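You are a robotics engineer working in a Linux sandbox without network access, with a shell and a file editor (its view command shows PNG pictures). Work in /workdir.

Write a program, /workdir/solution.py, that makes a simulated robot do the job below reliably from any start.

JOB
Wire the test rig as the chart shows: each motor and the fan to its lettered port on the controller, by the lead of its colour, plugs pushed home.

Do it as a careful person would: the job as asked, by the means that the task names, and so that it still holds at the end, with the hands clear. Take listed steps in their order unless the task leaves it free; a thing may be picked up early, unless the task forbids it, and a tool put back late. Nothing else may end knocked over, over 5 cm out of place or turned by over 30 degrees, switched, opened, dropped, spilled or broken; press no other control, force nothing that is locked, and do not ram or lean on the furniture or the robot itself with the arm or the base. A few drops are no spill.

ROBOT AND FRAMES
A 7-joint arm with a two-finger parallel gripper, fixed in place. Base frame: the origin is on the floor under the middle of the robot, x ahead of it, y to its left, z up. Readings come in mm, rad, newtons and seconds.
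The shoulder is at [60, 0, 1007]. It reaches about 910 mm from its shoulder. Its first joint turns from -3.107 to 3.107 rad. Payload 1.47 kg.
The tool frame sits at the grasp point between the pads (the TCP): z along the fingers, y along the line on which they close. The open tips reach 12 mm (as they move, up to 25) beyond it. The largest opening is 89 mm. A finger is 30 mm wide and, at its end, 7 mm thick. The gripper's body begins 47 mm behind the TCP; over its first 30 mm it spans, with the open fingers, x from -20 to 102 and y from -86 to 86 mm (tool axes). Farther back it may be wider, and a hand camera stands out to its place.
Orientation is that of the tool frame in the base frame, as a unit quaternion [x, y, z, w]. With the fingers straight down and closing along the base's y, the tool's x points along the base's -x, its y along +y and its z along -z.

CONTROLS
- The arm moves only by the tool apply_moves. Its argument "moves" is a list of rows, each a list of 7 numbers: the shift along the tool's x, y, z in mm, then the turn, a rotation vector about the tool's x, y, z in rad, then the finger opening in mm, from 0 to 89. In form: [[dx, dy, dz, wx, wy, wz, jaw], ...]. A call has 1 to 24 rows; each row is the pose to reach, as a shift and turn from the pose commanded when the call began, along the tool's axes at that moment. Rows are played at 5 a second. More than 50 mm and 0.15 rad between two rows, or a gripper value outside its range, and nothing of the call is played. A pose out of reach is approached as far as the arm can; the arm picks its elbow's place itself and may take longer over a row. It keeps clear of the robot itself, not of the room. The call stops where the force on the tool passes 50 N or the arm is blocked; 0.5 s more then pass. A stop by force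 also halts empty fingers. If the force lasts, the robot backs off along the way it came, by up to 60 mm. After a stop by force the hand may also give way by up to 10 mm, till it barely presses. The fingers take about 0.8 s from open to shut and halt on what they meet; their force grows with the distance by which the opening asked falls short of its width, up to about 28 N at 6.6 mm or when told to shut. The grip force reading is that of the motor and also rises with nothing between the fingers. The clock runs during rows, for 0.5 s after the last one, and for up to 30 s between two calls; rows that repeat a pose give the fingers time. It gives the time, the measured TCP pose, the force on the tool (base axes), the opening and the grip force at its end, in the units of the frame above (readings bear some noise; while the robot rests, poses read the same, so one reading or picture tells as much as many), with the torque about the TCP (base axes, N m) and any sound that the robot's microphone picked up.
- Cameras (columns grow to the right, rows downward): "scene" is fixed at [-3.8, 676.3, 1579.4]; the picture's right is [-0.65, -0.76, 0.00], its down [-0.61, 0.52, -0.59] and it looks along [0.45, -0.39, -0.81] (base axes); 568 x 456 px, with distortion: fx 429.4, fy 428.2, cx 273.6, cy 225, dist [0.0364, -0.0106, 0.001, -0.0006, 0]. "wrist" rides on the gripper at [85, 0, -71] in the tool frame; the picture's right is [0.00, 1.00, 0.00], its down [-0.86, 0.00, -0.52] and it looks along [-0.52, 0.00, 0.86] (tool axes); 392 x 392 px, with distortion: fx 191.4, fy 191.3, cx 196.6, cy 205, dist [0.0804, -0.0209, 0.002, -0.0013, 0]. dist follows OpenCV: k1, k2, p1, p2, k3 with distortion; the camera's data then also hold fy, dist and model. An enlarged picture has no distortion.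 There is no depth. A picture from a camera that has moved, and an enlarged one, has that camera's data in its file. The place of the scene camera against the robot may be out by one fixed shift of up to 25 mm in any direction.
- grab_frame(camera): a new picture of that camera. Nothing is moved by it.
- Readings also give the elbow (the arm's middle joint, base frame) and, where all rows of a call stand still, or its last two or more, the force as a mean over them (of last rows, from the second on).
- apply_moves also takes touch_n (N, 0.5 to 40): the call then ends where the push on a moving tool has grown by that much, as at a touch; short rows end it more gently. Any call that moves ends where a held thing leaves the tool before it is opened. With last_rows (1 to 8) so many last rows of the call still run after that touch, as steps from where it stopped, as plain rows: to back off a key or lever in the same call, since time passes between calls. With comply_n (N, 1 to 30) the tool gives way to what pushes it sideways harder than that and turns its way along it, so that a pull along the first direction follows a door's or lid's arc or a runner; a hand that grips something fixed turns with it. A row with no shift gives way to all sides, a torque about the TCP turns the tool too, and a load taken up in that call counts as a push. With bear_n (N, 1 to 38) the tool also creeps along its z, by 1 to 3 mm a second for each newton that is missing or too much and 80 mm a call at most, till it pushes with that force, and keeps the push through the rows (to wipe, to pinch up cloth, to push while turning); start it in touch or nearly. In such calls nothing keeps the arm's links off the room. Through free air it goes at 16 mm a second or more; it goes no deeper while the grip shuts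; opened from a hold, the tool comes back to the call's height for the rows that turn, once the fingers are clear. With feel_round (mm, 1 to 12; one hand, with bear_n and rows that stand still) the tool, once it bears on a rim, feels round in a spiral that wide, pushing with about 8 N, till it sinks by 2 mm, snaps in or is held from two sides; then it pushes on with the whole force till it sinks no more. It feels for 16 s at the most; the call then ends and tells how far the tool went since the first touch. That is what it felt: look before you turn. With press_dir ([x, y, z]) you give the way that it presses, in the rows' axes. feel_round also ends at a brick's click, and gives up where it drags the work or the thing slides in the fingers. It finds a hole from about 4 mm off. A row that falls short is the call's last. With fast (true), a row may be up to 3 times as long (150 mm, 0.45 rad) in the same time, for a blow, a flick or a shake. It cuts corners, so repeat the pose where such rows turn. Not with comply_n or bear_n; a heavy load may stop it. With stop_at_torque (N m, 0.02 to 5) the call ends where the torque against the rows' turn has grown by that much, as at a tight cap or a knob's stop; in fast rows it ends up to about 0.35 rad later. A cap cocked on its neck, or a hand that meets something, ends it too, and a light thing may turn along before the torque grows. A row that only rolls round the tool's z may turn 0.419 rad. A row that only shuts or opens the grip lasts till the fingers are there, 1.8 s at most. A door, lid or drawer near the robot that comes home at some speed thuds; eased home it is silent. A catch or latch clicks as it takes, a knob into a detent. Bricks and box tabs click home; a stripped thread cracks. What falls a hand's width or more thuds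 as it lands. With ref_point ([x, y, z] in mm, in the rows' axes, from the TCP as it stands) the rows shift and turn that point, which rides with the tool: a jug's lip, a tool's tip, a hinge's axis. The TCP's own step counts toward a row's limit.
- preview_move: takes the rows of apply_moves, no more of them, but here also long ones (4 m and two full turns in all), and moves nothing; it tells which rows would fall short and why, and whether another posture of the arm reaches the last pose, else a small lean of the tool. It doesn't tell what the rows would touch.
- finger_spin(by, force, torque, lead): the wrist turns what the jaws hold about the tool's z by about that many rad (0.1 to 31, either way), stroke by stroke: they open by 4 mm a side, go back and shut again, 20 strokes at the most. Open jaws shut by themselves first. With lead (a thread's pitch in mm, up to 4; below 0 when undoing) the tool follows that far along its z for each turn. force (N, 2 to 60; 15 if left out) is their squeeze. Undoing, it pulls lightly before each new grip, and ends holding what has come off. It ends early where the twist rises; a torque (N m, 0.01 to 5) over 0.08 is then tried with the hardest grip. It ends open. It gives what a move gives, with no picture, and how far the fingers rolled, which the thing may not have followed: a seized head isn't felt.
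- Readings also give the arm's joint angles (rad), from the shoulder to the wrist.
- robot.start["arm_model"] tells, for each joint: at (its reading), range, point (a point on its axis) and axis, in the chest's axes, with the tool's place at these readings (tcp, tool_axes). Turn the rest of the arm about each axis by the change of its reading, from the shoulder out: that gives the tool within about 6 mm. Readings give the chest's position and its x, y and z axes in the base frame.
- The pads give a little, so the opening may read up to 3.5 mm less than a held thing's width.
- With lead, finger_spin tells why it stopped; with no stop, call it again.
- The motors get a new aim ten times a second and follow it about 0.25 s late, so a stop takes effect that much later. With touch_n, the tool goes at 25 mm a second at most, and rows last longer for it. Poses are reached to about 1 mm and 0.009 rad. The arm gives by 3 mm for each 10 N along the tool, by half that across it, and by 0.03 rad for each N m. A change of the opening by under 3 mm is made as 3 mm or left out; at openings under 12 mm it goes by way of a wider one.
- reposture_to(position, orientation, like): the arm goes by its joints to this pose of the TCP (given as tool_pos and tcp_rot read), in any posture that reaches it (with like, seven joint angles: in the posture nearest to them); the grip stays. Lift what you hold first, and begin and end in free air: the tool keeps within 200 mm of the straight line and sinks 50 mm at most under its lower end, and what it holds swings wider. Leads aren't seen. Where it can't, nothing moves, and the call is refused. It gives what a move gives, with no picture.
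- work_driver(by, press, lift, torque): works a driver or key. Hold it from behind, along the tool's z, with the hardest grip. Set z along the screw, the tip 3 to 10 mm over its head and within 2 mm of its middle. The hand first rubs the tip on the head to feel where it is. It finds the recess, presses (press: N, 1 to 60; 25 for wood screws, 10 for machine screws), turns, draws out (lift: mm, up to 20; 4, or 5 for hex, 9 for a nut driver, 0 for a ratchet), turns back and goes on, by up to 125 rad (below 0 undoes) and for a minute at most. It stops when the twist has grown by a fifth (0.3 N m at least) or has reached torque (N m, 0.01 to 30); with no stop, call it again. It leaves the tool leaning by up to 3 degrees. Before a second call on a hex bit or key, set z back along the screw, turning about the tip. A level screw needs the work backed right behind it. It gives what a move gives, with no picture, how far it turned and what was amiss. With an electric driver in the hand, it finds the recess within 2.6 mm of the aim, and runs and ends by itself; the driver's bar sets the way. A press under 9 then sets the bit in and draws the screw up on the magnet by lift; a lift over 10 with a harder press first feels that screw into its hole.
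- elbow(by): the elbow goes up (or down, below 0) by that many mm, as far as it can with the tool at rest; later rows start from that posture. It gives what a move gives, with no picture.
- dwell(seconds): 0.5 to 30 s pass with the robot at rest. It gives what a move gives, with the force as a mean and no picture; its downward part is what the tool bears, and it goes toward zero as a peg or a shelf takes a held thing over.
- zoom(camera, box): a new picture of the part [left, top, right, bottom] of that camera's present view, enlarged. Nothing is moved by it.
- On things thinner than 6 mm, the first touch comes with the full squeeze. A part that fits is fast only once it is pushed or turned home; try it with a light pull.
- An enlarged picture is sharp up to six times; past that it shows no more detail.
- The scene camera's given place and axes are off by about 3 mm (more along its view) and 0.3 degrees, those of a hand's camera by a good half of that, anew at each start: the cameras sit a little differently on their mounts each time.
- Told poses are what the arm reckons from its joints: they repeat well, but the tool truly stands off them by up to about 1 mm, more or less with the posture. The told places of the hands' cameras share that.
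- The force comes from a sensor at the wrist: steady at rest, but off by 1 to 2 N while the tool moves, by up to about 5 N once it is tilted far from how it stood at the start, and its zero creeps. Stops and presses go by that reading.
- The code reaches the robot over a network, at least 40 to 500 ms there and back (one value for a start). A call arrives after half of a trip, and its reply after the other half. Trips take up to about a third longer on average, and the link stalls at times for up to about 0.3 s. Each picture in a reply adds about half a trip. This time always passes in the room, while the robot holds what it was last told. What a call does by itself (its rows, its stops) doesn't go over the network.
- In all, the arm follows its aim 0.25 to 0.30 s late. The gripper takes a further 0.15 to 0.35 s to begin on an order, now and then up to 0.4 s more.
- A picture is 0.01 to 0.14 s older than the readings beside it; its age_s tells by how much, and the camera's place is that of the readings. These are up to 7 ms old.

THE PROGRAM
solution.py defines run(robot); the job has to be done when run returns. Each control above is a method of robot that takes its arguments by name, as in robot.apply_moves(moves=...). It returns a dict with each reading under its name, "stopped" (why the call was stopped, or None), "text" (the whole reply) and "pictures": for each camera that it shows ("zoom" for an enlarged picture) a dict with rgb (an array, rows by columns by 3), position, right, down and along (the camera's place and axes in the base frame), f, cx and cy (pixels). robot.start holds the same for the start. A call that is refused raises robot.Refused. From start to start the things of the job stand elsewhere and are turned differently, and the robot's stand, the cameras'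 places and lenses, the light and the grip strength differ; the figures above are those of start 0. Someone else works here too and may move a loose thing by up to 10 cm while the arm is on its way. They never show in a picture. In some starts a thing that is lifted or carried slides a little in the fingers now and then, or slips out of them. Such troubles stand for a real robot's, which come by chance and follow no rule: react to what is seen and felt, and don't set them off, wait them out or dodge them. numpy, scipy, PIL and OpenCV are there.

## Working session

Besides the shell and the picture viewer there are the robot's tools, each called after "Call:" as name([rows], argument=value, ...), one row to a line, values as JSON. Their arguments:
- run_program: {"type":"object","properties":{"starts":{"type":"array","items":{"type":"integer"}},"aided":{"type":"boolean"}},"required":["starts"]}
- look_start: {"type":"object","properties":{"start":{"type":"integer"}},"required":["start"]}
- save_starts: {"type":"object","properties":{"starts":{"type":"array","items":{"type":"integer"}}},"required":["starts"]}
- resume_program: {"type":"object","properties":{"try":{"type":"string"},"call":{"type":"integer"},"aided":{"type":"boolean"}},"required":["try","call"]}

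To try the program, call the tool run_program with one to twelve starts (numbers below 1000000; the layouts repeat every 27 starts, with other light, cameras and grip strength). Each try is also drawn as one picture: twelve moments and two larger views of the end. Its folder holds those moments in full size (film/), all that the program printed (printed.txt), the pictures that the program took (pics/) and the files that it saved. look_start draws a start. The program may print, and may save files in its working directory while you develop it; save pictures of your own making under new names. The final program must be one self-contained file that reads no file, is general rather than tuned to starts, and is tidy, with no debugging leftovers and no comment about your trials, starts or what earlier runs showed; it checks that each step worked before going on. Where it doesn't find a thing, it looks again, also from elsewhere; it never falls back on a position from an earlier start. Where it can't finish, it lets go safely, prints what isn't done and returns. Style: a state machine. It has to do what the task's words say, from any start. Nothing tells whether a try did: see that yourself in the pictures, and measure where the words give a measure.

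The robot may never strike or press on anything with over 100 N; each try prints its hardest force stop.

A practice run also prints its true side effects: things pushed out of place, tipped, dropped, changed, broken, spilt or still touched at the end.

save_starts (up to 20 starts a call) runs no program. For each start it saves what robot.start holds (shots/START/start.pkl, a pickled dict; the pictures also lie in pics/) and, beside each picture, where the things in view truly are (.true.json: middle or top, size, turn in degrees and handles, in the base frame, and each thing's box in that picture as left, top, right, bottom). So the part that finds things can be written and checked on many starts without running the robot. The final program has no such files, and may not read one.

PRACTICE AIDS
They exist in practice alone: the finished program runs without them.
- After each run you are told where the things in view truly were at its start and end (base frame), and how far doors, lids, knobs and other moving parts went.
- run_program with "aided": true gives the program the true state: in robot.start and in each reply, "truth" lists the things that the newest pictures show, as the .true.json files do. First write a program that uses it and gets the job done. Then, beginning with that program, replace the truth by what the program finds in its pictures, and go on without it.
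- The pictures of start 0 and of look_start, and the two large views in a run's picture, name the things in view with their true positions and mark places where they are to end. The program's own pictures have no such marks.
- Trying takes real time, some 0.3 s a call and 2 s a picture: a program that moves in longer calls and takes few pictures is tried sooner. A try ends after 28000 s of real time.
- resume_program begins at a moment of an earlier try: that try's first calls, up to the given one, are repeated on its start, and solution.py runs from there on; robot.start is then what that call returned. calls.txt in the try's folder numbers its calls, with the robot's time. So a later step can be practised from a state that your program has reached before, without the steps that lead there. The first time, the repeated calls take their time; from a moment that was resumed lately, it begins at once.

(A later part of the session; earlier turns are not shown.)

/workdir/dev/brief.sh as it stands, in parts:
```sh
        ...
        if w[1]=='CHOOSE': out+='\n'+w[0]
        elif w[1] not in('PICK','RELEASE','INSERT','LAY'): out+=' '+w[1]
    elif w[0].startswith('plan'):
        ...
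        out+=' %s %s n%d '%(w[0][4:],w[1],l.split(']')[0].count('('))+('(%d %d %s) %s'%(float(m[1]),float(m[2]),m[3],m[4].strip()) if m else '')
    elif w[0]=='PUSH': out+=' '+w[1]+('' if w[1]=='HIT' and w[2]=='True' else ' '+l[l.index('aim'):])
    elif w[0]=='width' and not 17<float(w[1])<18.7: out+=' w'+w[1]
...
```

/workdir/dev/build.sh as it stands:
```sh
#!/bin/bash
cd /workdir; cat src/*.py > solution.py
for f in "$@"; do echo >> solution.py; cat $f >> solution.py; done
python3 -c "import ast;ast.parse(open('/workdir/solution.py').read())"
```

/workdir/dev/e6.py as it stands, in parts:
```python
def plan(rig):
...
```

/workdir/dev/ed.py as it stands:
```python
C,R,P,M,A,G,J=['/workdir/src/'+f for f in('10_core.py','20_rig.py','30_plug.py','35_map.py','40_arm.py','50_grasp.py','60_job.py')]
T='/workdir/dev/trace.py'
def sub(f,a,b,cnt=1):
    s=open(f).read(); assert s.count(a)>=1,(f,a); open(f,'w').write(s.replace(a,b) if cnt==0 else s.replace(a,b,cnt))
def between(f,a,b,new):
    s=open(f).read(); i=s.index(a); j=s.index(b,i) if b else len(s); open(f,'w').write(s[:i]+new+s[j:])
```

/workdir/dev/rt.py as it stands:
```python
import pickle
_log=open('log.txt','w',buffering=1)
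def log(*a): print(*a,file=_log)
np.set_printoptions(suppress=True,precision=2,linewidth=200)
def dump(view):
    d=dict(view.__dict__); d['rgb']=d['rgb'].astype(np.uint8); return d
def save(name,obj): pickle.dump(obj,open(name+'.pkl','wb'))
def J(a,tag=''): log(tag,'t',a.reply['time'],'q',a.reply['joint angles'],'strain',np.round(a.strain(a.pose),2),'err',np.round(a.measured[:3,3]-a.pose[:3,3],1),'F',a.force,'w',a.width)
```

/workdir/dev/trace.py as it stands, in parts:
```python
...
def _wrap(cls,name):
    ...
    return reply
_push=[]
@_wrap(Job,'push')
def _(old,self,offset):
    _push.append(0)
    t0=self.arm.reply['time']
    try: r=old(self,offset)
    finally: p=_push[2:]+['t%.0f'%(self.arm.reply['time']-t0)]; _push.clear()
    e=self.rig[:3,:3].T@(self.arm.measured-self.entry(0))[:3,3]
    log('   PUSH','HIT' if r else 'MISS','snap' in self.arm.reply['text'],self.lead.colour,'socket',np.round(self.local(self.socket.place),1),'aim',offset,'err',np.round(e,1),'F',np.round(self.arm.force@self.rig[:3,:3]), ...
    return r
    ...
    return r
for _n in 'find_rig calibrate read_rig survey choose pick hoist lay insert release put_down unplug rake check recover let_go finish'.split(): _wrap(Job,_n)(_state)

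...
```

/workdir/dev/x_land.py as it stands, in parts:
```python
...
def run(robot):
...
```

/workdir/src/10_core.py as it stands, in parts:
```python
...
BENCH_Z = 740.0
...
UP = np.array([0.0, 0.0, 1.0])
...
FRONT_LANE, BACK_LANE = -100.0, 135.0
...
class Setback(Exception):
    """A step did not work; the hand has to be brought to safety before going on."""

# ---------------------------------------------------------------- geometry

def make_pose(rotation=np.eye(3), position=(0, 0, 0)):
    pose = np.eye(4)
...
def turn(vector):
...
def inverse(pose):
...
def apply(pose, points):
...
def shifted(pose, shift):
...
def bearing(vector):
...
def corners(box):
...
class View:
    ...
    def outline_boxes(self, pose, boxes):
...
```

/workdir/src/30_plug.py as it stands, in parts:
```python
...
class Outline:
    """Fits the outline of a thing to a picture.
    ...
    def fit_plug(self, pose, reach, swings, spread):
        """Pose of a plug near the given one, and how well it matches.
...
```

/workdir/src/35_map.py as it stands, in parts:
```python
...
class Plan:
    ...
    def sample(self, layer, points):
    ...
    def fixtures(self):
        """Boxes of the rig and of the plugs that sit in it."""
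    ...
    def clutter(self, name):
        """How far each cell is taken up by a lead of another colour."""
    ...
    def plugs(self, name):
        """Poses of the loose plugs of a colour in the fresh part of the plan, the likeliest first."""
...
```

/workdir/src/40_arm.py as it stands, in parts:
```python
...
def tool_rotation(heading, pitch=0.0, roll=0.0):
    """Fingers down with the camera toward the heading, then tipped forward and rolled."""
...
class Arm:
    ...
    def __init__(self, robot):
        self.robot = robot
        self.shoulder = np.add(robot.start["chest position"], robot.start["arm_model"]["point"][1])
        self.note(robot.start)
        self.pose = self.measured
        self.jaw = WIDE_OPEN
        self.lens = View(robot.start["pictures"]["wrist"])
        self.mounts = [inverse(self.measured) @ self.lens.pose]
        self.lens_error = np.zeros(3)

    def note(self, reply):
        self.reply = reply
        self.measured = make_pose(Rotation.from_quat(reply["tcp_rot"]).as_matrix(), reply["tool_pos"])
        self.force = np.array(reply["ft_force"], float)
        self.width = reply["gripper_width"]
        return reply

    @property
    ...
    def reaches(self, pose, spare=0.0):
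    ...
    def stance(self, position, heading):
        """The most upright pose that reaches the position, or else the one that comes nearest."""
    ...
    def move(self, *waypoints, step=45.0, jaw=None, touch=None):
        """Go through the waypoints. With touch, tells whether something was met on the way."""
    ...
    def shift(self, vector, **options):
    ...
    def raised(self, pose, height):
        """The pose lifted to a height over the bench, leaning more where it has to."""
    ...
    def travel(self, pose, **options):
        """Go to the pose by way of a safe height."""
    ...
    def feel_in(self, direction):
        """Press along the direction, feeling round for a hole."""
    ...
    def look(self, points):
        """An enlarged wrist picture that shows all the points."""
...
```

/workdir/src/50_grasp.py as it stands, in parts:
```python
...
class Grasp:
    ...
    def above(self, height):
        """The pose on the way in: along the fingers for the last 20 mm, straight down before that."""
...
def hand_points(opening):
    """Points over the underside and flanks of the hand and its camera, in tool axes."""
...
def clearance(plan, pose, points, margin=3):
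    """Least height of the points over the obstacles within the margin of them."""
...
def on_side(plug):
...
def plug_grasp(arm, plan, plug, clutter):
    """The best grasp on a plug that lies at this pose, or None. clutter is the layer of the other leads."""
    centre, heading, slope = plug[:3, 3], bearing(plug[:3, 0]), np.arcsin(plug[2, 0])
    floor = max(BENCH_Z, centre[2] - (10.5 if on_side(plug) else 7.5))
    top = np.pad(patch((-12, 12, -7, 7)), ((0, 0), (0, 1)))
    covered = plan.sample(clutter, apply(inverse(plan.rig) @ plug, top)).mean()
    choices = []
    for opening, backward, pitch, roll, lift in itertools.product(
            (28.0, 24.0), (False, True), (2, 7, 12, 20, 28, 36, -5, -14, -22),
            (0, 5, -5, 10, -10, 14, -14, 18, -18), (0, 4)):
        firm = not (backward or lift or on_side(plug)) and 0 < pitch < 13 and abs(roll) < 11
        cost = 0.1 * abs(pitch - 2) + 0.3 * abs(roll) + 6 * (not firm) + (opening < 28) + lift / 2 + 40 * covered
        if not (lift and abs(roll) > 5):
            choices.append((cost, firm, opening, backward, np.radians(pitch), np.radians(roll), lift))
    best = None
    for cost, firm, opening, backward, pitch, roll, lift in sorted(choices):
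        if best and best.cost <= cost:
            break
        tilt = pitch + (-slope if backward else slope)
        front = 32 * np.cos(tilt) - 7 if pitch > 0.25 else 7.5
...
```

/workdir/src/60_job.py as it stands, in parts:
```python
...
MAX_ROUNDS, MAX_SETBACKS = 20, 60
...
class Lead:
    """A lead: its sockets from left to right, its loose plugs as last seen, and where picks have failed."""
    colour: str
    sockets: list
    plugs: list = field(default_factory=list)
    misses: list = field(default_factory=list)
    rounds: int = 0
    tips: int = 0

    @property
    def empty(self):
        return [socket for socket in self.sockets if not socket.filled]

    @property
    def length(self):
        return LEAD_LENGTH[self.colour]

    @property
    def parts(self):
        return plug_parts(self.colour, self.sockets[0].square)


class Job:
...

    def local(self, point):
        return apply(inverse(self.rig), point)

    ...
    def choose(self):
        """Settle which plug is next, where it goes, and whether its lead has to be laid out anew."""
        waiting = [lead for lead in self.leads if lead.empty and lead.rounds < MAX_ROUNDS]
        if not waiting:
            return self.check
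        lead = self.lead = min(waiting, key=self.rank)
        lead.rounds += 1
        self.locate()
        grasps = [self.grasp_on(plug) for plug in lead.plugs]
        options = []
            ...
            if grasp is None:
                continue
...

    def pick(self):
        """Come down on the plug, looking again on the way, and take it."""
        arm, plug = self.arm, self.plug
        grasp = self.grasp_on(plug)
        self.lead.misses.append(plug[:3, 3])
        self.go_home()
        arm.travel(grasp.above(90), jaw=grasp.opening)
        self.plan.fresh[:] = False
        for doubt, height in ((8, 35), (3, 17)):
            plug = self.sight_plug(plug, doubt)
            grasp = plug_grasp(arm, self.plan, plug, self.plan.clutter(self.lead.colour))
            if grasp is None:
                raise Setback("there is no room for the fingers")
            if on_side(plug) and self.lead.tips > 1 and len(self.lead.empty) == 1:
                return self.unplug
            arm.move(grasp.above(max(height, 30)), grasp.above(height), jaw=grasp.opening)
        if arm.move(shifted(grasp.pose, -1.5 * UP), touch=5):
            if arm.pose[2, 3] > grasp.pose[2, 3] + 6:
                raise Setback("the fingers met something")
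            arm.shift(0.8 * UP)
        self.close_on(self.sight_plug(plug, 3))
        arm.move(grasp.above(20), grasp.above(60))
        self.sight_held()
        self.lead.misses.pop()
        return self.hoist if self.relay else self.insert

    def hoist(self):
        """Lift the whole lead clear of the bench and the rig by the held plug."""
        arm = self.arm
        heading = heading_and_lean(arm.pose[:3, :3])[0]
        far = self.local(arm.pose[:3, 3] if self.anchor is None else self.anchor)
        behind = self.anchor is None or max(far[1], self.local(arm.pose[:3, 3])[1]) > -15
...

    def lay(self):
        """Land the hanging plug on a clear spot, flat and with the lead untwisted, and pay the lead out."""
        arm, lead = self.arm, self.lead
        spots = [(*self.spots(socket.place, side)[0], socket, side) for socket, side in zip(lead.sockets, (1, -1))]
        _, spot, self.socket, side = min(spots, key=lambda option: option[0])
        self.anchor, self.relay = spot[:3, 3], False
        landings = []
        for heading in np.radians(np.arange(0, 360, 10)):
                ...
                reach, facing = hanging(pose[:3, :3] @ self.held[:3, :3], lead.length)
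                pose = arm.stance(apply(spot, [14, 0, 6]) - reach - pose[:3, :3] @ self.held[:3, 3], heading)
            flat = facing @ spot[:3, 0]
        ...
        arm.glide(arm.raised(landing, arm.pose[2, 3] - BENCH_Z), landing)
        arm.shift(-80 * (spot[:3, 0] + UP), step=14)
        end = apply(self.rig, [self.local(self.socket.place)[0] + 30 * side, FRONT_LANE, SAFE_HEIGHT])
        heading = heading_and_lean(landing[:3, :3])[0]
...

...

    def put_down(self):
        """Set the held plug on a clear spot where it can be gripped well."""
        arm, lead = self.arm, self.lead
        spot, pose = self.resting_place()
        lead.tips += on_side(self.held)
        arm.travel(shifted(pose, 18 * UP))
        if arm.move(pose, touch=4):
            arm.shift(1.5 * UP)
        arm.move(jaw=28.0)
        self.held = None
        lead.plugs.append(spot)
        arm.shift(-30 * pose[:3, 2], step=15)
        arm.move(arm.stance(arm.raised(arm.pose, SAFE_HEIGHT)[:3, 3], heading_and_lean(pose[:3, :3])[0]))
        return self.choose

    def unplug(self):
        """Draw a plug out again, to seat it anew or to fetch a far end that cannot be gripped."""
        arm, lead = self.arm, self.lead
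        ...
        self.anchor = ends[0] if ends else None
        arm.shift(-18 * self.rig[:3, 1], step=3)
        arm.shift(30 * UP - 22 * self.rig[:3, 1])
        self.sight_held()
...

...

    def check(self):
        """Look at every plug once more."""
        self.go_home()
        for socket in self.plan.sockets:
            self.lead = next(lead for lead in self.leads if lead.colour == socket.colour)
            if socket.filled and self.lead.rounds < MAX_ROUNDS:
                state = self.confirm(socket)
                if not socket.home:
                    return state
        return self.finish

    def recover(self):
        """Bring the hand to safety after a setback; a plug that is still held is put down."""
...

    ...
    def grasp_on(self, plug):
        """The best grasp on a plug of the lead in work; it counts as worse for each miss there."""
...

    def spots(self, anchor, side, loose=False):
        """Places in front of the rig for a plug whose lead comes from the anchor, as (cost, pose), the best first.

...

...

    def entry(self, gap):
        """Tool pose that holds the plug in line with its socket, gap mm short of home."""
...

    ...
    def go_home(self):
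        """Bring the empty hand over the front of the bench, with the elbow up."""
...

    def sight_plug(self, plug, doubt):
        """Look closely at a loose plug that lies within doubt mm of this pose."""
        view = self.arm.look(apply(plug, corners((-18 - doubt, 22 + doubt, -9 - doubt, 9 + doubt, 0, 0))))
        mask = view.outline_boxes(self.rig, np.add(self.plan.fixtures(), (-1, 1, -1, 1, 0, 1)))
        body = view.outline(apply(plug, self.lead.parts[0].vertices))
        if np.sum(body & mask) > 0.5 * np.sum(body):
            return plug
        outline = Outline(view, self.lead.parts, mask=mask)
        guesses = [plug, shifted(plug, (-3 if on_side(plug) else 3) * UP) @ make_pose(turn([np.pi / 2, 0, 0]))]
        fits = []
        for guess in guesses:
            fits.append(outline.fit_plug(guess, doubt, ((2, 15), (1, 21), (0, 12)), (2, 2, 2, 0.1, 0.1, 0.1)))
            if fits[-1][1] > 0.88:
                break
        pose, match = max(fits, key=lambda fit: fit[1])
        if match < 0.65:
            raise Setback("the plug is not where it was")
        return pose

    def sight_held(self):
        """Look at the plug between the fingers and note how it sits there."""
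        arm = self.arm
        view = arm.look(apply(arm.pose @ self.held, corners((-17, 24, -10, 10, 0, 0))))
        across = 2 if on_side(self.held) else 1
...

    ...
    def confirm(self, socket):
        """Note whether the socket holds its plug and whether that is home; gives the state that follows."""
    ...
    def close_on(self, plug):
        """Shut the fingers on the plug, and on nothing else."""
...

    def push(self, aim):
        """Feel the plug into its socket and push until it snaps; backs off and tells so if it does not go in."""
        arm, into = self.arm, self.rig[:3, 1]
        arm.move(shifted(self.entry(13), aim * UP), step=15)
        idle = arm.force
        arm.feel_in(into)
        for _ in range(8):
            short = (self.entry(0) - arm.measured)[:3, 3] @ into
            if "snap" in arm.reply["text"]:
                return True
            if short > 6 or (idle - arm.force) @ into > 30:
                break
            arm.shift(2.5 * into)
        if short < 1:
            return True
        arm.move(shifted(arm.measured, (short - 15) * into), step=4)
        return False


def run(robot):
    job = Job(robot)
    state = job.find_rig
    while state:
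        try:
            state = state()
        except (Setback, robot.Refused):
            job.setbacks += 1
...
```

```bash
cd /workdir; dev/brief.sh 017_start16 | cut -c1-260 | head -24; cat dev/x_push.py | head -50
```

```text
== 017_start16
FIND_RIG CALIBRATE READ_RIG SURVEY
75 01 green n2 (-80 -64 h0) 3.1 firm to -80 HIT
118 02 green n1 (-354 -78 h156) 0.0 firm to -190 HIT
152 03 blue n2 (-14 -128 h180) 0.5 firm to 79 HIT
196 04 blue n1 (326 -166 h12) 1.9 firm to 189 HIT
238 05 red n2 (-350 -16 h174) 0.0 firm to -275 HIT
279 06 red n1 (138 -60 h0) 0.0 firm to 40 HIT
318 07 yellow n2 (-258 128 h180) 0.0 firm to -39 RELAY HOIST spot(360 -100) HIT
389 08 yellow n1 (374 -170 h-18) 0.0 firm to 274 HIT
428 09 white n2 (-214 170 h-174) 0.0 firm to 0 RELAY HOIST spot(430 -100) PUT_DOWN
500 10 white n2 (230 -154 h0) 2.9 firm to 364 HIT
548 11 white n1 (-134 -124 h-168) 3.0 firm to 0 <576.0 stopped in row 1: the held thing left the tool; the commanded pose is now > <'stopped in row 1: the held thing left the tool; the commanded pose is now the m> RECOVER LET_GO
580 12 white n1 (-132 -124 h-168) 7.0 firm to 0 w20.1 [fit067 held 0.54] <'the plug does not show between the fingers')> RECOVER PUT_DOWN
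610 13 white n1 (108 -92 h174) 0.0 firm to 0 <'the plug is not where it was')> RECOVER LET_GO
624 14 white n1 (108 -92 h174) 4.0 firm to 0 <'the plug is not where it was')> RECOVER LET_GO
638 15 white n1 (108 -92 h174) 8.0 firm to 0 <'the plug is not where it was')> RECOVER LET_GO
654 16 white n1  UNPLUG <673.4 ['heard: pop']> HOIST <684.2 ['heard: pop, pop, pop']> <690.2 ['heard: pop']> spot(430 -100) HIT
717 17 white n0  UNPLUG <747.2 ['heard: pop']> HOIST spot(-80 -100) HIT
793 18 white n0  UNPLUG <825.7 ['heard: pop']> HOIST spot(430 -100) HIT
877 19 white n0  UNPLUG <905.6 ['heard: pop']> HOIST spot(-80 -100) HIT
952 20 white n0  UNPLUG <984.9 ['heard: pop']> HOIST spot(430 -100) HIT
1029 21 white n0  UNPLUG <1059.5 ['heard: pop']> HOIST spot(-90 -100) [fit096 held 0.78] MISS aim 0.5 err [ -0.9 -13.3   3.5] F [-0.  1. -0.] [(-1, 4.7), (3, 4.7), (8, 4.6), (12, 4.5), (15, 4.4), (19, 4.3), (22, 4.2), (25, 4.1), (27, 3.0), (-1, 13.3), 't23'] [
1155 22 white n0  UNPLUG <1188.1 ['heard: pop']> HOIST spot(430 -100) HIT
class Done(BaseException): pass
_plain=Job.push
def _trial(self,offset):
    arm,into=self.arm,self.rig[:3,1]
    def nose(p): return self.rig[:3,:3].T@apply(p@self.held,[21,0,0])
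    for method in ('plain','feel','comply'):
        for r,u in ((0,0),(1,0),(-1,0),(0,1),(0,-1),(1.7,0),(-1.7,0),(0,1.7),(0,-1.7),(2,2),(-2,-2)):
            if method!='plain' and abs(r)+abs(u)==1: continue
            off=self.rig[:3,:3]@[r,0,u]
            arm.move(self.entry(37),step=6); self.sight_held()
            tgt=shifted(self.entry(12),off)
            arm.move(tgt,step=15)
            e1=nose(arm.measured)-nose(tgt)
            arm.pose=arm.measured; arm.move(tgt)
            e2=nose(arm.measured)-nose(tgt); idle=arm.force; t0=arm.reply['time']; arm.pose=arm.measured
            p=[]
            if method=='feel':
                arm.note(self.robot.apply_moves(moves=[[0,0,0,0,0,0,0]]*10,bear_n=24,feel_round=3.5,press_dir=(arm.pose[:3,:3].T@into).tolist()))
                arm.pose=arm.measured
                p=[l[:230] for l in arm.reply['text'].split('\n') if not any(l.startswith(k) for k in ('time','tool_pos','tcp_rot','ft_force','moment','gripper','joint','elbow','chest'))]
            else:
                for gap in (0,-2.5,-5,-7.5):
                    if method=='plain': arm.move(shifted(self.entry(gap),off),step=3)
                    else:
                        d=arm.pose[:3,:3].T@into*(12 if gap==0 else 2.5); n=4 if gap==0 else 1
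                        arm.note(self.robot.apply_moves(moves=[[*(d*(i+1)/n).tolist(),0,0,0,0] for i in range(n)],comply_n=1.5)); arm.pose=arm.measured
                    f=(arm.force-idle)@self.rig[:3,:3]
                    p.append((*np.round(f).astype(int).tolist(),round(float((self.entry(0)-arm.measured)[:3,3]@into),1)))
                    if 'snap' in arm.reply['text'] or -f[1]>24: break
            log('TRIAL',method,(r,u),'e1',np.round(e1,1),'e2',np.round(e2,1),'SNAP' if 'snap' in arm.reply['text'] else 'no','end',np.round(nose(arm.measured)-nose(self.entry(0)),1),'t %.1f'%(arm.reply['time']-t0),p)
            arm.pose=arm.measured
            arm.shift(-14*into,step=3)
    raise Done()
Job.push=_trial
_run=run
def run(robot):
    try: _run(robot)
    except Done: pass
```

```bash
cd /workdir; cp -r src /tmp/src_v17; python3 - <<'E'
exec(open('dev/ed.py').read())
# slow landing
sub(J,"apply(spot, [14, 0, 6]) - reach","apply(spot, [14, 0, 18]) - reach")
sub(J,"""        arm.shift(-80 * (spot[:3, 0] + UP), step=14)
""","""        arm.shift(-26 * UP, step=0.3)
        arm.shift(-70 * (spot[:3, 0] + UP), step=10)
""")
sub(J,'''        """Land the hanging plug on a clear spot, flat and with the lead untwisted, and pay the lead out."""
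        arm, lead = self.arm, self.lead
        spots = [(*self.spots(socket.place, side)[0], socket, side) for socket, side in zip(lead.sockets, (1, -1))]
''','''        """Land the hanging plug on a clear spot, flat and with the lead untwisted, and pay the lead out.

        It comes down so slowly that the bench stops its swing at the lowest point."""
        arm, lead = self.arm, self.lead
        spots = [(*self.spots(socket.place, side, 55)[0], socket, side) for socket, side in zip(lead.sockets, (1, -1))]
''')
between(J,"    def spots(self","    def entry(self",'''    def spots(self, anchor, side, space, near=None):
        """Places in front of the rig for a plug whose lead comes from the anchor, as (cost, pose), the best first.

        They have this much space round them, and lie near the given point or leave the lead a little slack."""
        places = np.array(list(itertools.product(range(-440, 431, 10), range(-130, -69, 10), [6])))
        slack = self.lead.length - side * (places[:, 0] - self.local(anchor)[0])
        if near is None:
            costs = np.maximum((slack - 110) / 60, (110 - slack) / 8)
        else:
            costs = abs(places[:, 0] - self.local(near)[0]) / 60 + np.maximum(50 - slack, 0) / 8
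        room = self.plan.sample(self.plan.room(self.lead.colour), places)
        costs += abs(places[:, 1] - FRONT_LANE) / 20 + np.maximum(space - room, 0) * 9 / space
        heading = self.heading(0 if side > 0 else np.pi)
        spots = [(costs[index], make_pose(turn(UP * heading), apply(self.rig, places[index])))
                 for index in np.argsort(costs)]
        return [(cost, spot) for cost, spot in spots
                if self.arm.reaches(make_pose(tool_rotation(heading, 0.12), spot[:3, 3] + 22 * UP), 15)]

    def resting_place(self):
        """Where to put the held plug, and the tool pose for it.

        A plug that is held by its faces is tipped over, each time the other way."""
        arm, lead, hand = self.arm, self.lead, hand_points(28.0)
        side, here = -1 if self.socket is lead.sockets[0] else 1, arm.pose[:3, 3]
        spots = self.spots(here if self.anchor is None else self.anchor, side, 30, here + 40 * side * self.rig[:3, 0])
        tip = 0.82 * side * (-1) ** lead.tips
        for roll, (_, spot) in itertools.product((tip, -tip, 0) if on_side(self.held) else (0,), spots):
            poses = (spot @ make_pose(turn([angle, 0, 0])) @ inverse(self.held) for angle in np.arange(4) * np.pi / 2)
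            upright = inverse(spot) @ min(poses, key=lambda candidate: candidate[2, 2])
            pose = spot @ make_pose(turn([roll, 0, 0]), 3 * on_side(self.held) * UP) @ upright
            pose = shifted(pose, UP * max(0, BENCH_Z + 1 - apply(pose, hand)[:, 2].min()))
            if arm.reaches(pose, 10) and clearance(self.plan, pose, hand) > 8:
                return spot, pose
        raise Setback("there is no place to put the plug")

''')
# pick / grip
between(J,"    def pick(self):","    def hoist(self):",'''    def pick(self):
        """Bring the hand over the plug."""
        grasp = self.grasp_on(self.plug)
        self.go_home()
        self.arm.travel(grasp.above(90), jaw=grasp.opening)
        return self.grip

    def grip(self):
        """Come down on the plug, looking again on the way, and take it."""
        arm, plug = self.arm, self.plug
        self.lead.misses.append(plug[:3, 3])
        self.plan.fresh[:] = False
        for doubt, height in ((8, 35), (3, 17)):
            plug = self.sight_plug(plug, doubt)
            grasp = plug_grasp(arm, self.plan, plug, self.plan.clutter(self.lead.colour))
            if grasp is None:
                raise Setback("there is no room for the fingers")
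            if on_side(plug) and self.lead.tips > 1 and len(self.lead.empty) == 1:
                return self.unplug
            arm.move(grasp.above(max(height, 30)), grasp.above(height), jaw=grasp.opening)
        if arm.move(shifted(grasp.pose, -1.5 * UP), touch=5):
            if arm.pose[2, 3] > grasp.pose[2, 3] + 6:
                raise Setback("the fingers met something")
            arm.shift(0.8 * UP)
        self.close_on(self.sight_plug(plug, 3))
        arm.move(grasp.above(20), grasp.above(60))
        self.sight_held()
        self.lead.misses.pop()
        return self.hoist if self.relay else self.insert

''')
between(J,"    def put_down(self):","    def unplug(self):",'''    def put_down(self):
        """Set the held plug on a clear spot close by, to take it again in a better grip."""
        arm, lead = self.arm, self.lead
        self.plug, pose = self.resting_place()
        lead.tips += on_side(self.held)
        lead.rounds += 1
        arm.travel(shifted(pose, 18 * UP))
        if arm.move(pose, touch=4):
            arm.shift(1.5 * UP)
        arm.move(jaw=28.0)
        self.held = None
        lead.plugs.append(self.plug)
        arm.shift(-30 * pose[:3, 2], step=15)
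        arm.move(arm.stance(arm.raised(arm.pose, 110)[:3, 3], bearing(self.plug[:3, 0])))
        return self.grip if lead.rounds % 4 else self.choose

''')
sub(J,"""        waiting = [lead for lead in self.leads if lead.empty and lead.rounds < MAX_ROUNDS]
        if not waiting:
            return self.check
        lead = self.lead = min(waiting, key=self.rank)
""","""        if self.arm.popped or not self.waiting:
            return self.check
        lead = self.lead = min(self.waiting, key=self.rank)
""")
sub(J,"""    def local(self, point):""","""    @property
    def waiting(self):
        return [lead for lead in self.leads if lead.empty and lead.rounds < MAX_ROUNDS]

    def local(self, point):""")
between(J,"    def check(self):","    def recover(self):",'''    def check(self):
        """Look at every seated plug once more: at the end, and when one was heard to come out."""
        self.go_home()
        for socket in self.plan.sockets:
            self.lead = next(lead for lead in self.leads if lead.colour == socket.colour)
            if socket.filled and self.lead.rounds < MAX_ROUNDS and self.confirm(socket) == self.unplug:
                return self.unplug
        self.arm.popped = False
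        return self.choose if self.waiting else self.finish

''')
sub(J,"""        arm.shift(-18 * self.rig[:3, 1], step=3)
""","""        popped = arm.popped
        arm.shift(-18 * self.rig[:3, 1], step=3)
        arm.popped = popped
""")
sub(A,"""        self.note(robot.start)
""","""        self.popped = False
        self.note(robot.start)
""")
sub(A,"""        self.width = reply["gripper_width"]
""","""        self.width = reply["gripper_width"]
        self.popped |= "pop" in reply["text"]
""")
sub(A,"bear_n=24","bear_n=18")
between(J,"    def push(self, aim):","def run(robot)",'''    def push(self, aim):
        """Push the plug in until it snaps, feeling round if it meets the rim; backs off if it does not go in."""
        arm, into = self.arm, self.rig[:3, 1]

        def short():
            return (self.entry(0) - arm.measured)[:3, 3] @ into

        arm.move(shifted(self.entry(13), aim * UP), step=15)
        idle = arm.force
        arm.shift(9 * into, step=3)
        if short() > 7:
            arm.feel_in(into)
        for _ in range(10):
            if "snap" in arm.reply["text"]:
                return True
            if short() > 7 or short() < -4 or (idle - arm.force) @ into > 30:
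                break
            arm.shift(2.5 * into)
        if short() < 1:
            return True
        arm.move(shifted(arm.measured, (short() - 15) * into), step=4)
        return False


''')
between(J,"    def sight_plug(self","    def sight_held(self",'''    def sight_plug(self, plug, doubt):
        """Look closely at a loose plug that lies within doubt mm of this pose, perhaps on its side or on other leads."""
        lifts = (0, 8, 18) if doubt > 5 else (0,)
        extent = apply(plug, corners((-18 - doubt, 22 + doubt, -9 - doubt, 9 + doubt, 0, 0)))
        view = self.arm.look(np.vstack([extent, extent + lifts[-1] * UP]))
        mask = view.outline_boxes(self.rig, np.add(self.plan.fixtures(), (-1, 1, -1, 1, 0, 1)))
        body = view.outline(apply(plug, self.lead.parts[0].vertices))
        if np.sum(body & mask) > 0.5 * np.sum(body):
            return plug
        outline = Outline(view, self.lead.parts, mask=mask)
        tipped = shifted(plug, (-3 if on_side(plug) else 3) * UP) @ make_pose(turn([np.pi / 2, 0, 0]))
        best, best_match = None, 0.65
        for lift, guess in itertools.product(lifts, (plug, tipped)):
            if best_match < (0.8 if lift else 0.88):
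                pose, match = outline.fit_plug(shifted(guess, lift * UP), doubt + lift / 4,
                                               ((2, 15), (1, 21), (0, 12)), (2, 2, 2, 0.1, 0.1, 0.1))
                if match - lift / 300 > best_match:
                    best, best_match = pose, match - lift / 300
        if best is None:
            raise Setback("the plug is not where it was")
        return best

''')
sub(G,"(2, 7, 12, 20, 28, 36, -5, -14, -22)","(4, 8, 12, 20, 28, 36, -5, -14, -22)")
sub(G,"abs(pitch - 2)","abs(pitch - 4)")
sub(J,"except (Setback, robot.Refused):","except (Setback, robot.Refused, *MISFITS):")
sub(C,'''

# ---------------------------------------------------------------- geometry''','''

# The ways in which a fit can fail on a picture that does not show what it should.
MISFITS = (ArithmeticError, LookupError, ValueError, cv2.error)


# ---------------------------------------------------------------- geometry''')
sub(T,"survey choose pick hoist","survey choose pick grip hoist")
sub(T,"""    t0=self.arm.reply['time']
    try: r=old(self,offset)""","""    t0=self.arm.reply['time']; _felt.clear()
    try: r=old(self,offset)""")
sub(T,"'aim',offset,","'aim',offset,'felt'*len(_felt),")
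sub(T,"_push=[]\n","""_push=[]; _felt=[]
@_wrap(Arm,'feel_in')
def _(old,self,d): _felt.append(0); return old(self,d)
""")
E
sed -i "s/not in('PICK','RELEASE'/not in('PICK','GRIP','RELEASE'/; s/out+=' '+w\[1\]+('' if/out+=' '+w[1]+'f'*('felt' in l)+('' if/" dev/brief.sh
dev/build.sh dev/rt.py dev/trace.py
```

```text
(no output)
```

Call:
run_program(starts=[28,30,31,32,35,36,43,38])

```text
start 28: the program ran to its end; ended at 1292 s after 684 calls; force stops 0; side effects: none; picture: runs/020_start28/film.png
truly, at the start (base frame, mm): red lead middle [440.0, 248.0, 743.0]; red plug middle [251.0, 420.0, 746.0], turned 48.0 degrees; red plug middle [633.0, 78.0, 746.0], turned -130.0 degrees; green lead middle [294.0, 425.0, 743.0]; green plug middle [151.0, 532.0, 746.0], turned 53.0 degrees; green plug middle [437.0, 317.0, 746.0], turned -127.0 degrees; blue lead middle [573.0, 91.0, 743.0]; blue plug middle [413.0, 170.0, 746.0], turned 64.0 degrees; blue plug middle [735.0, 15.0, 746.0], turned -115.0 degrees; yellow lead middle [570.0, 401.0, 743.0]; yellow plug middle [378.0, 571.0, 746.0], turned 49.0 degrees; yellow plug middle [762.0, 232.0, 746.0], turned -131.0 degrees; white lead middle [662.0, 392.0, 742.0]; white plug middle [464.0, 593.0, 746.0], turned 44.0 degrees; white plug middle [859.0, 190.0, 746.0], turned -136.0 degrees
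truly, at the end (base frame, mm): red lead middle [353.0, 301.0, 754.0]; red plug middle [296.0, 493.0, 780.0], turned -44.0 degrees; red plug middle [518.0, 270.0, 780.0], turned -44.0 degrees; green lead middle [330.0, 329.0, 761.0]; green plug middle [434.0, 355.0, 780.0], turned -45.0 degrees; green plug middle [355.0, 433.0, 780.0], turned -45.0 degrees; blue lead middle [509.0, 157.0, 761.0]; blue plug middle [546.0, 243.0, 780.0], turned -47.0 degrees; blue plug middle [624.0, 165.0, 780.0], turned -47.0 degrees; yellow lead middle [587.0, 190.0, 788.0]; yellow plug middle [685.0, 104.0, 780.0], turned -44.0 degrees; yellow plug middle [462.0, 325.0, 780.0], turned -39.0 degrees; white lead middle [538.0, 96.0, 754.0]; white plug middle [490.0, 299.0, 780.0], turned -45.0 degrees; white plug middle [748.0, 41.0, 779.0], turned -45.0 degrees

start 30: the program ran to its end; ended at 1002 s after 606 calls; force stops 0; side effects: none; picture: runs/020_start30/film.png
truly, at the start (base frame, mm): red lead middle [439.0, 274.0, 742.0]; red plug middle [278.0, 474.0, 746.0], turned 40.0 degrees; red plug middle [606.0, 79.0, 746.0], turned -138.0 degrees; green lead middle [352.0, 335.0, 744.0]; green plug middle [206.0, 439.0, 746.0], turned 55.0 degrees; green plug middle [498.0, 233.0, 747.0], turned -122.0 degrees; blue lead middle [518.0, 134.0, 743.0]; blue plug middle [394.0, 263.0, 746.0], turned 44.0 degrees; blue plug middle [643.0, 6.0, 746.0], turned -136.0 degrees; yellow lead middle [660.0, 321.0, 743.0]; yellow plug middle [462.0, 485.0, 746.0], turned 52.0 degrees; yellow plug middle [853.0, 152.0, 746.0], turned -132.0 degrees; white lead middle [477.0, 495.0, 742.0]; white plug middle [292.0, 707.0, 746.0], turned 41.0 degrees
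truly, at the end (base frame, mm): red lead middle [349.0, 299.0, 753.0]; red plug middle [296.0, 494.0, 780.0], turned -45.0 degrees; red plug middle [518.0, 271.0, 780.0], turned -44.0 degrees; green lead middle [331.0, 328.0, 761.0]; green plug middle [434.0, 355.0, 780.0], turned -45.0 degrees; green plug middle [356.0, 433.0, 780.0], turned -45.0 degrees; blue lead middle [507.0, 163.0, 763.0]; blue plug middle [546.0, 243.0, 780.0], turned -46.0 degrees; blue plug middle [624.0, 165.0, 781.0], turned -46.0 degrees; yellow lead middle [493.0, 147.0, 753.0]; yellow plug middle [684.0, 104.0, 781.0], turned -45.0 degrees; yellow plug middle [462.0, 327.0, 781.0], turned -45.0 degrees; white lead middle [535.0, 105.0, 755.0]; white plug middle [490.0, 299.0, 780.0], turned -45.0 degrees; white plug middle [748.0, 41.0, 781.0], turned -45.0 degrees

start 31: the program ran to its end; ended at 611 s after 405 calls; force stops 0; side effects: none; picture: runs/020_start31/film.png
truly, at the start (base frame, mm): red lead middle [574.0, 74.0, 742.0]; red plug middle [583.0, 331.0, 746.0], turned -2.0 degrees; red plug middle [566.0, -182.0, 746.0], turned 176.0 degrees; green lead middle [468.0, 200.0, 743.0]; green plug middle [472.0, 379.0, 746.0], turned -1.0 degrees; green plug middle [463.0, 21.0, 746.0], turned 179.0 degrees; blue lead middle [529.0, -298.0, 743.0]; blue plug middle [524.0, -120.0, 746.0], turned 8.0 degrees; blue plug middle [512.0, -476.0, 746.0], turned 172.0 degrees; yellow lead middle [761.0, -56.0, 743.0]; yellow plug middle [751.0, 200.0, 746.0], turned 2.0 degrees; yellow plug middle [772.0, -313.0, 746.0], turned -178.0 degrees; white lead middle [794.0, 76.0, 742.0]; white plug middle [740.0, 353.0, 746.0], turned 11.0 degrees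; white plug middle [848.0, -201.0, 746.0], turned -169.0 degrees
truly, at the end (base frame, mm): red lead middle [501.0, 85.0, 755.0]; red plug middle [608.0, 240.0, 780.0], turned -90.0 degrees; red plug middle [608.0, -75.0, 780.0], turned -90.0 degrees; green lead middle [517.0, 99.0, 765.0]; green plug middle [608.0, 155.0, 781.0], turned -90.0 degrees; green plug middle [608.0, 45.0, 780.0], turned -90.0 degrees; blue lead middle [515.0, -174.0, 762.0]; blue plug middle [608.0, -115.0, 780.0], turned -90.0 degrees; blue plug middle [608.0, -225.0, 780.0], turned -90.0 degrees; yellow lead middle [501.0, -147.0, 758.0]; yellow plug middle [608.0, 5.0, 780.0], turned -89.0 degrees; yellow plug middle [608.0, -310.0, 781.0], turned -90.0 degrees; white lead middle [499.0, -209.0, 757.0]; white plug middle [608.0, -35.0, 780.0], turned -90.0 degrees; white plug middle [609.0, -400.0, 780.0], turned -89.0 degrees

start 32: the program ran to its end; ended at 754 s after 453 calls; force stops 0; side effects: none; picture: runs/020_start32/film.png
truly, at the start (base frame, mm): red lead middle [398.0, 202.0, 743.0]; red plug middle [179.0, 335.0, 746.0], turned 59.0 degrees; red plug middle [616.0, 67.0, 746.0], turned -121.0 degrees; green lead middle [172.0, 355.0, 743.0]; green plug middle [44.0, 480.0, 746.0], turned 45.0 degrees; green plug middle [299.0, 229.0, 746.0], turned -135.0 degrees; blue lead middle [488.0, 16.0, 743.0]; blue plug middle [355.0, 137.0, 746.0], turned 48.0 degrees; blue plug middle [621.0, -103.0, 746.0], turned -132.0 degrees; yellow lead middle [578.0, 355.0, 743.0]; yellow plug middle [381.0, 520.0, 748.0], turned 51.0 degrees; yellow plug middle [773.0, 188.0, 746.0], turned -130.0 degrees; white lead middle [492.0, 408.0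, 742.0]; white plug middle [310.0, 623.0, 746.0], turned 40.0 degrees; white plug middle [675.0, 193.0, 746.0], turned -140.0 degrees; wiring chart middle [662.0, 562.0, 873.0], turned -41.0 degrees
truly, at the end (base frame, mm): red lead middle [285.0, 300.0, 756.0]; red plug middle [225.0, 493.0, 780.0], turned -44.0 degrees; red plug middle [447.0, 270.0, 781.0], turned -44.0 degrees; green lead middle [257.0, 336.0, 760.0]; green plug middle [285.0, 434.0, 780.0], turned -46.0 degrees; green plug middle [363.0, 356.0, 780.0], turned -45.0 degrees; blue lead middle [440.0, 155.0, 763.0]; blue plug middle [476.0, 243.0, 780.0], turned -46.0 degrees; blue plug middle [553.0, 165.0, 781.0], turned -45.0 degrees; yellow lead middle [424.0, 145.0, 755.0]; yellow plug middle [391.0, 327.0, 780.0], turned -44.0 degrees; yellow plug middle [614.0, 104.0, 781.0], turned -45.0 degrees; white lead middle [471.0, 95.0, 755.0]; white plug middle [419.0, 299.0, 781.0], turned -45.0 degrees; white plug middle [678.0, 41.0, 781.0], turned -45.0 degrees

start 35: the program ran to its end; ended at 725 s after 439 calls; force stops 0; side effects: none; picture: runs/020_start35/film.png
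truly, at the start (base frame, mm): red lead middle [451.0, 274.0, 742.0]; red plug middle [290.0, 474.0, 746.0], turned 39.0 degrees; red plug middle [613.0, 75.0, 746.0], turned -141.0 degrees; green lead middle [280.0, 318.0, 743.0]; green plug middle [169.0, 459.0, 746.0], turned 38.0 degrees; green plug middle [389.0, 177.0, 746.0], turned -142.0 degrees; blue lead middle [582.0, 10.0, 743.0]; blue plug middle [447.0, 128.0, 746.0], turned 49.0 degrees; blue plug middle [717.0, -107.0, 746.0], turned -131.0 degrees; yellow lead middle [659.0, 316.0, 743.0]; yellow plug middle [466.0, 485.0, 746.0], turned 49.0 degrees; yellow plug middle [852.0, 147.0, 746.0], turned -131.0 degrees; white lead middle [611.0, 456.0, 742.0]; white plug middle [396.0, 638.0, 746.0], turned 50.0 degrees; white plug middle [827.0, 275.0, 746.0], turned -130.0 degrees
truly, at the end (base frame, mm): red lead middle [329.0, 313.0, 754.0]; red plug middle [295.0, 494.0, 780.0], turned -45.0 degrees; red plug middle [518.0, 270.0, 781.0], turned -45.0 degrees; green lead middle [331.0, 330.0, 765.0]; green plug middle [355.0, 434.0, 780.0], turned -46.0 degrees; green plug middle [433.0, 355.0, 781.0], turned -45.0 degrees; blue lead middle [520.0, 137.0, 762.0]; blue plug middle [547.0, 242.0, 780.0], turned -45.0 degrees; blue plug middle [624.0, 165.0, 781.0], turned -47.0 degrees; yellow lead middle [493.0, 148.0, 757.0]; yellow plug middle [462.0, 327.0, 780.0], turned -45.0 degrees; yellow plug middle [684.0, 104.0, 780.0], turned -46.0 degrees; white lead middle [536.0, 103.0, 757.0]; white plug middle [490.0, 299.0, 780.0], turned -45.0 degrees; white plug middle [748.0, 41.0, 781.0], turned -45.0 degrees

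start 36: the program ran to its end; ended at 703 s after 432 calls; force stops 0; side effects: none; picture: runs/020_start36/film.png
truly, at the start (base frame, mm): red lead middle [381.0, 286.0, 742.0]; red plug middle [214.0, 481.0, 746.0], turned 40.0 degrees; red plug middle [547.0, 91.0, 746.0], turned -140.0 degrees; green lead middle [198.0, 331.0, 743.0]; green plug middle [76.0, 462.0, 746.0], turned 43.0 degrees; green plug middle [320.0, 200.0, 746.0], turned -137.0 degrees; blue lead middle [642.0, 52.0, 743.0]; blue plug middle [505.0, 167.0, 746.0], turned 50.0 degrees; blue plug middle [780.0, -62.0, 746.0], turned -130.0 degrees; yellow lead middle [641.0, 307.0, 743.0]; yellow plug middle [501.0, 521.0, 746.0], turned 32.0 degrees; yellow plug middle [787.0, 96.0, 746.0], turned -145.0 degrees; white lead middle [564.0, 423.0, 742.0]; white plug middle [390.0, 645.0, 746.0], turned 38.0 degrees; white plug middle [738.0, 201.0, 746.0], turned -142.0 degrees
truly, at the end (base frame, mm): red lead middle [295.0, 272.0, 754.0]; red plug middle [260.0, 458.0, 780.0], turned -44.0 degrees; red plug middle [483.0, 235.0, 780.0], turned -46.0 degrees; green lead middle [296.0, 295.0, 763.0]; green plug middle [320.0, 398.0, 780.0], turned -45.0 degrees; green plug middle [398.0, 320.0, 780.0], turned -45.0 degrees; blue lead middle [488.0, 100.0, 762.0]; blue plug middle [511.0, 207.0, 780.0], turned -46.0 degrees; blue plug middle [589.0, 129.0, 781.0], turned -45.0 degrees; yellow lead middle [465.0, 102.0, 757.0]; yellow plug middle [649.0, 69.0, 781.0], turned -45.0 degrees; yellow plug middle [426.0, 292.0, 780.0], turned -45.0 degrees; white lead middle [507.0, 49.0, 758.0]; white plug middle [713.0, 6.0, 781.0], turned -45.0 degrees; white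 plug middle [455.0, 264.0, 780.0], turned -45.0 degrees

start 43: the program ran to its end; ended at 670 s after 448 calls; force stops 0; side effects: none; picture: runs/020_start43/film.png
truly, at the start (base frame, mm): red lead middle [430.0, -90.0, 742.0]; red plug middle [453.0, 165.0, 746.0], turned -5.0 degrees; red plug middle [406.0, -345.0, 746.0], turned 175.0 degrees; green lead middle [410.0, 73.0, 743.0]; green plug middle [413.0, 252.0, 746.0], turned -1.0 degrees; green plug middle [406.0, -106.0, 746.0], turned 179.0 degrees; blue lead middle [322.0, -349.0, 743.0]; blue plug middle [343.0, -171.0, 746.0], turned -7.0 degrees; blue plug middle [301.0, -526.0, 746.0], turned 173.0 degrees; yellow lead middle [580.0, -182.0, 743.0]; yellow plug middle [597.0, 73.0, 746.0], turned -4.0 degrees; yellow plug middle [563.0, -438.0, 746.0], turned 176.0 degrees; white lead middle [657.0, -251.0, 742.0]; white plug middle [639.0, 31.0, 746.0], turned 4.0 degrees; white plug middle [675.0, -532.0, 746.0], turned -176.0 degrees; wiring chart middle [797.0, -140.0, 873.0], turned -96.0 degrees
truly, at the end (base frame, mm): red lead middle [370.0, -92.0, 754.0]; red plug middle [458.0, 90.0, 780.0], turned -89.0 degrees; red plug middle [458.0, -225.0, 780.0], turned -90.0 degrees; green lead middle [368.0, -50.0, 761.0]; green plug middle [458.0, 5.0, 780.0], turned -90.0 degrees; green plug middle [458.0, -105.0, 780.0], turned -90.0 degrees; blue lead middle [370.0, -306.0, 760.0]; blue plug middle [458.0, -265.0, 780.0], turned -90.0 degrees; blue plug middle [458.0, -375.0, 780.0], turned -90.0 degrees; yellow lead middle [353.0, -298.0, 755.0]; yellow plug middle [458.0, -145.0, 780.0], turned -90.0 degrees; yellow plug middle [458.0, -460.0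, 781.0], turned -90.0 degrees; white lead middle [351.0, -356.0, 753.0]; white plug middle [459.0, -185.0, 780.0], turned -90.0 degrees; white plug middle [458.0, -550.0, 779.0], turned -90.0 degrees

start 38: the program ran to its end; ended at 734 s after 474 calls; force stops 0; side effects: none; picture: runs/020_start38/film.png
truly, at the start (base frame, mm): red lead middle [374.0, 411.0, 742.0]; red plug middle [213.0, 607.0, 746.0], turned 27.0 degrees; red plug middle [545.0, 221.0, 746.0], turned -139.0 degrees; green lead middle [253.0, 362.0, 743.0]; green plug middle [126.0, 488.0, 746.0], turned 45.0 degrees; green plug middle [379.0, 235.0, 746.0], turned -135.0 degrees; blue lead middle [580.0, 23.0, 743.0]; blue plug middle [467.0, 162.0, 746.0], turned 39.0 degrees; blue plug middle [694.0, -115.0, 746.0], turned -141.0 degrees; yellow lead middle [668.0, 319.0, 743.0]; yellow plug middle [477.0, 490.0, 746.0], turned 48.0 degrees; yellow plug middle [860.0, 149.0, 746.0], turned -131.0 degrees; white lead middle [607.0, 466.0, 742.0]; white plug middle [442.0, 695.0, 746.0], turned 35.0 degrees; white plug middle [778.0, 242.0, 746.0], turned -140.0 degrees
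truly, at the end (base frame, mm): red lead middle [331.0, 308.0, 754.0]; red plug middle [518.0, 271.0, 780.0], turned -46.0 degrees; red plug middle [296.0, 493.0, 780.0], turned -45.0 degrees; green lead middle [331.0, 330.0, 763.0]; green plug middle [355.0, 434.0, 780.0], turned -46.0 degrees; green plug middle [433.0, 355.0, 780.0], turned -44.0 degrees; blue lead middle [523.0, 135.0, 762.0]; blue plug middle [546.0, 242.0, 780.0], turned -45.0 degrees; blue plug middle [625.0, 164.0, 780.0], turned -45.0 degrees; yellow lead middle [493.0, 147.0, 757.0]; yellow plug middle [462.0, 327.0, 780.0], turned -44.0 degrees; yellow plug middle [684.0, 105.0, 780.0], turned -46.0 degrees; white lead middle [537.0, 92.0, 756.0]; white plug middle [748.0, 41.0, 781.0], turned -45.0 degrees; white plug middle [490.0, 299.0, 780.0], turned -45.0 degrees
```

```bash
cd /workdir; cat runs/020_*/printed.txt; cat > dev/odd.sh <<'E'
#!/bin/bash
# only the rounds that were not plain
/workdir/dev/brief.sh "$@" | grep -vE '^FIND_RIG CALIBRATE READ_RIG SURVEY$' | grep -vE 'n[12] \([^)]*\) [0-9.]+ firm to -?[0-9]+( RELAY HOIST spot\([^)]*\))?( w1[89]\.[0-9])? HITf?$' | grep -vE 'n1  CHECK FINISH$' | cut -c1-${W:-300}
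E
chmod +x dev/odd.sh; dev/odd.sh 020_start{28,30,31,32,35,36,43,38}; grep -h PUSH runs/020_*/log.txt | awk '{print $2,$3,($0~/felt/)}' | sort | uniq -c
```

```text
== 020_start28
438 08 yellow n1  UNPLUG <455.5 ['heard: pop']> HOIST spot(360 -100) HITf
523 09 yellow n1  UNPLUG <539.5 ['heard: pop']> HOIST spot(360 -100) HITf
601 10 yellow n1  UNPLUG <618.1 ['heard: pop']> HOIST spot(360 -100) HITf
680 11 yellow n1  UNPLUG <698.2 ['heard: pop']> HOIST spot(360 -100) HITf
760 12 yellow n1  UNPLUG <775.5 ['heard: pop']> HOIST spot(360 -100) HIT
837 13 yellow n1  UNPLUG <852.5 ['heard: pop']> HOIST spot(360 -100) HITf
914 14 yellow n1  UNPLUG <931.1 ['heard: pop']> HOIST spot(360 -100) HITf
1118 17 yellow n1  UNPLUG <1133.5 ['heard: pop']> HOIST spot(270 -80) HITf
1195 18 yellow n1 (320 -18 h-84) 7.0 weak to 274 w12.1 [fit093 held 0.75] PUT_DOWN <'the plug is not where it was')> RECOVER LET_GO
1275 20 yellow n1  CHECK [fit110 seat 0.69] [fit113 seat 0.76] FINISH
== 020_start30
146 02 green n1 (-304 -108 h126) 0.0 firm to -189 w11.9 PUT_DOWN <'the plug is not where it was')> RECOVER LET_GO
180 03 green n1 (-354 -90 h144) 4.0 firm to -189 <'the plug is not where it was')> RECOVER LET_GO
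192 04 green n1 (-354 -90 h144) 8.0 firm to -189 <'the plug is not where it was')> RECOVER LET_GO
206 05 green n1  UNPLUG <221.4 ['heard: pop']> HOIST spot(-310 -100) HIT
320 07 blue n2 (-42 -104 h180) 0.5 firm to 79 HITf [fit044 seat 0.77]
444 10 red n1 (166 -80 h0) 0.0 firm to 40 PUT_DOWN HITf
516 11 yellow n2 (-152 100 h-174) 3.8 firm to -39 RELAY w0.0 <'the fingers did not close on the plug alone')> RECOVER LET_GO
550 12 yellow n2 (-152 98 h-174) 7.0 firm to -39 RELAY <579.0 stopped in row 1: the held thing left the tool; the commanded pose is now > w0.0 <'stopped in row 1: the held thing left the tool; the commanded pose is now the m> RECOVER LET_GO
582 13 yellow n2 (-158 86 h-168) 4.0 firm to -39 RELAY w18.7 HOIST spot(360 -100) HITf aim 0.5 felt err [-1.1  7.4  9.3] F [  0. -25.   7.] [(9, 7.3), (9, 6.1), (13, 6.0), (18, 5.8), (24, 5.4), (26, 3.3), (26, 1.4), (25, -2.6), (28, -3.0), (25, -7.4), 't23'] [fit080 seat 0.35] [fit081 seat 0.00] [fi
920 17 white n1 (422 -140 h30) 0.0 firm to 364 [fit104 held 0.71] PUT_DOWN HITf
979 18 white n2  CHECK FINISH
== 020_start31
446 09 white n2 (-388 122 h-168) 3.4 firm to 0 RELAY w18.9 HOIST spot(430 -100) MISS aim 0.5  err [ 0.6 -4.1 -1.6] F [ 0. 21. -8.] [(8, 6.7), (13, 6.2), (17, 5.8), (22, 5.4), (26, 4.4), (28, 3.2), (30, 1.8), (-21, 4.1), 't11'] HIT
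548 10 white n1 (428 -96 h36) 0.0 firm to 365 HIT [fit060 seat 0.76]
587 11 white n1  CHECK [fit063 seat 0.79] [fit070 seat 0.72] FINISH
== 020_start32
75 01 blue n2 (70 -172 h-174) 0.6 firm to 80 HIT [fit005 seat 0.78]
332 07 yellow n2 (-180 120 h-174) 1.1 firm to -40 RELAY w18.9 HOIST spot(360 -100) HITf
428 08 yellow n1 (358 -22 h36) 13.2 weak to 275 <'there is no room for the fingers')> RECOVER LET_GO
444 09 yellow n1 (358 -22 h36) 17.2 weak to 275 <'there is no room for the fingers')> RECOVER LET_GO
458 10 yellow n1 (358 -22 h36) 21.2 weak to 275 <'there is no room for the fingers')> RECOVER LET_GO
473 11 yellow n1  UNPLUG <488.9 ['heard: pop']> HOIST spot(360 -100) HIT
== 020_start35
360 07 yellow n2 (-150 104 h180) 3.0 firm to -39 RELAY w18.8 HOIST spot(360 -100) HITf aim 0.5 felt err [-1.3  4.3  5.2] F [  6. -27.   6.] [(7, 7.5), (2, 3.0), (9, 2.9), (16, 2.6), (21, 2.3), (26, 2.1), (26, 0.3), (27, -1.4), (27, -4.3), 't27'] [fit044 seat 0.00] [fit045 seat 0.00] [fit046 seat 0.0
== 020_start36
75 01 green n2 (-52 -152 h-6) 0.0 firm to -80 PUT_DOWN <'the plug is not where it was')> RECOVER LET_GO
== 020_start43
196 04 blue n1 (326 -166 h12) 2.3 firm to 189 [fit023 held 0.72] HITf aim 0.5 felt err [-0.6  0.  -7.1] F [ -5. -28.   2.] [(6, 7.5), (1, 6.8), (4, 6.8), (9, 6.7), (12, 6.6), (17, 6.5), (21, 5.9), (22, 5.3), (24, 4.3), (25, 3.1), (27, 1.5), (28, -0.0), 't21'] [fit024 seat 0.32] [fit025 seat 0.00] [f
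468 09 yellow n1 (376 -128 h18) 0.0 firm to 274 [fit053 held 0.75] HITf
601 11 white n1 (416 -132 h30) 0.0 firm to 364 HIT [fit067 seat 0.73]
== 020_start38
347 07 yellow n2 (-146 114 h180) 3.0 firm to -39 RELAY w19.2 HOIST spot(360 -100) HIT
474 09 white n2 (242 154 h0) 2.3 firm to 364 RELAY w18.9 HOIST spot(430 -100) HIT
579 10 white n1 (456 28 h-24) 3.8 firm to 364 w19.6 <604.1 stopped in row 2: the held thing left the tool; the commanded pose is now > <'stopped in row 2: the held thing left the tool; the commanded pose is now the m> RECOVER LET_GO
607 11 white n1 (460 62 h0) 12.2 weak to 364 w20.6 PUT_DOWN
638 12 white n1 (434 -98 h6) 0.0 firm to 364 PUT_DOWN <'the plug is not where it was')> RECOVER LET_GO
      3 HIT False 1
     49 HIT True 0
     41 HIT True 1
      1 MISS False 0
```

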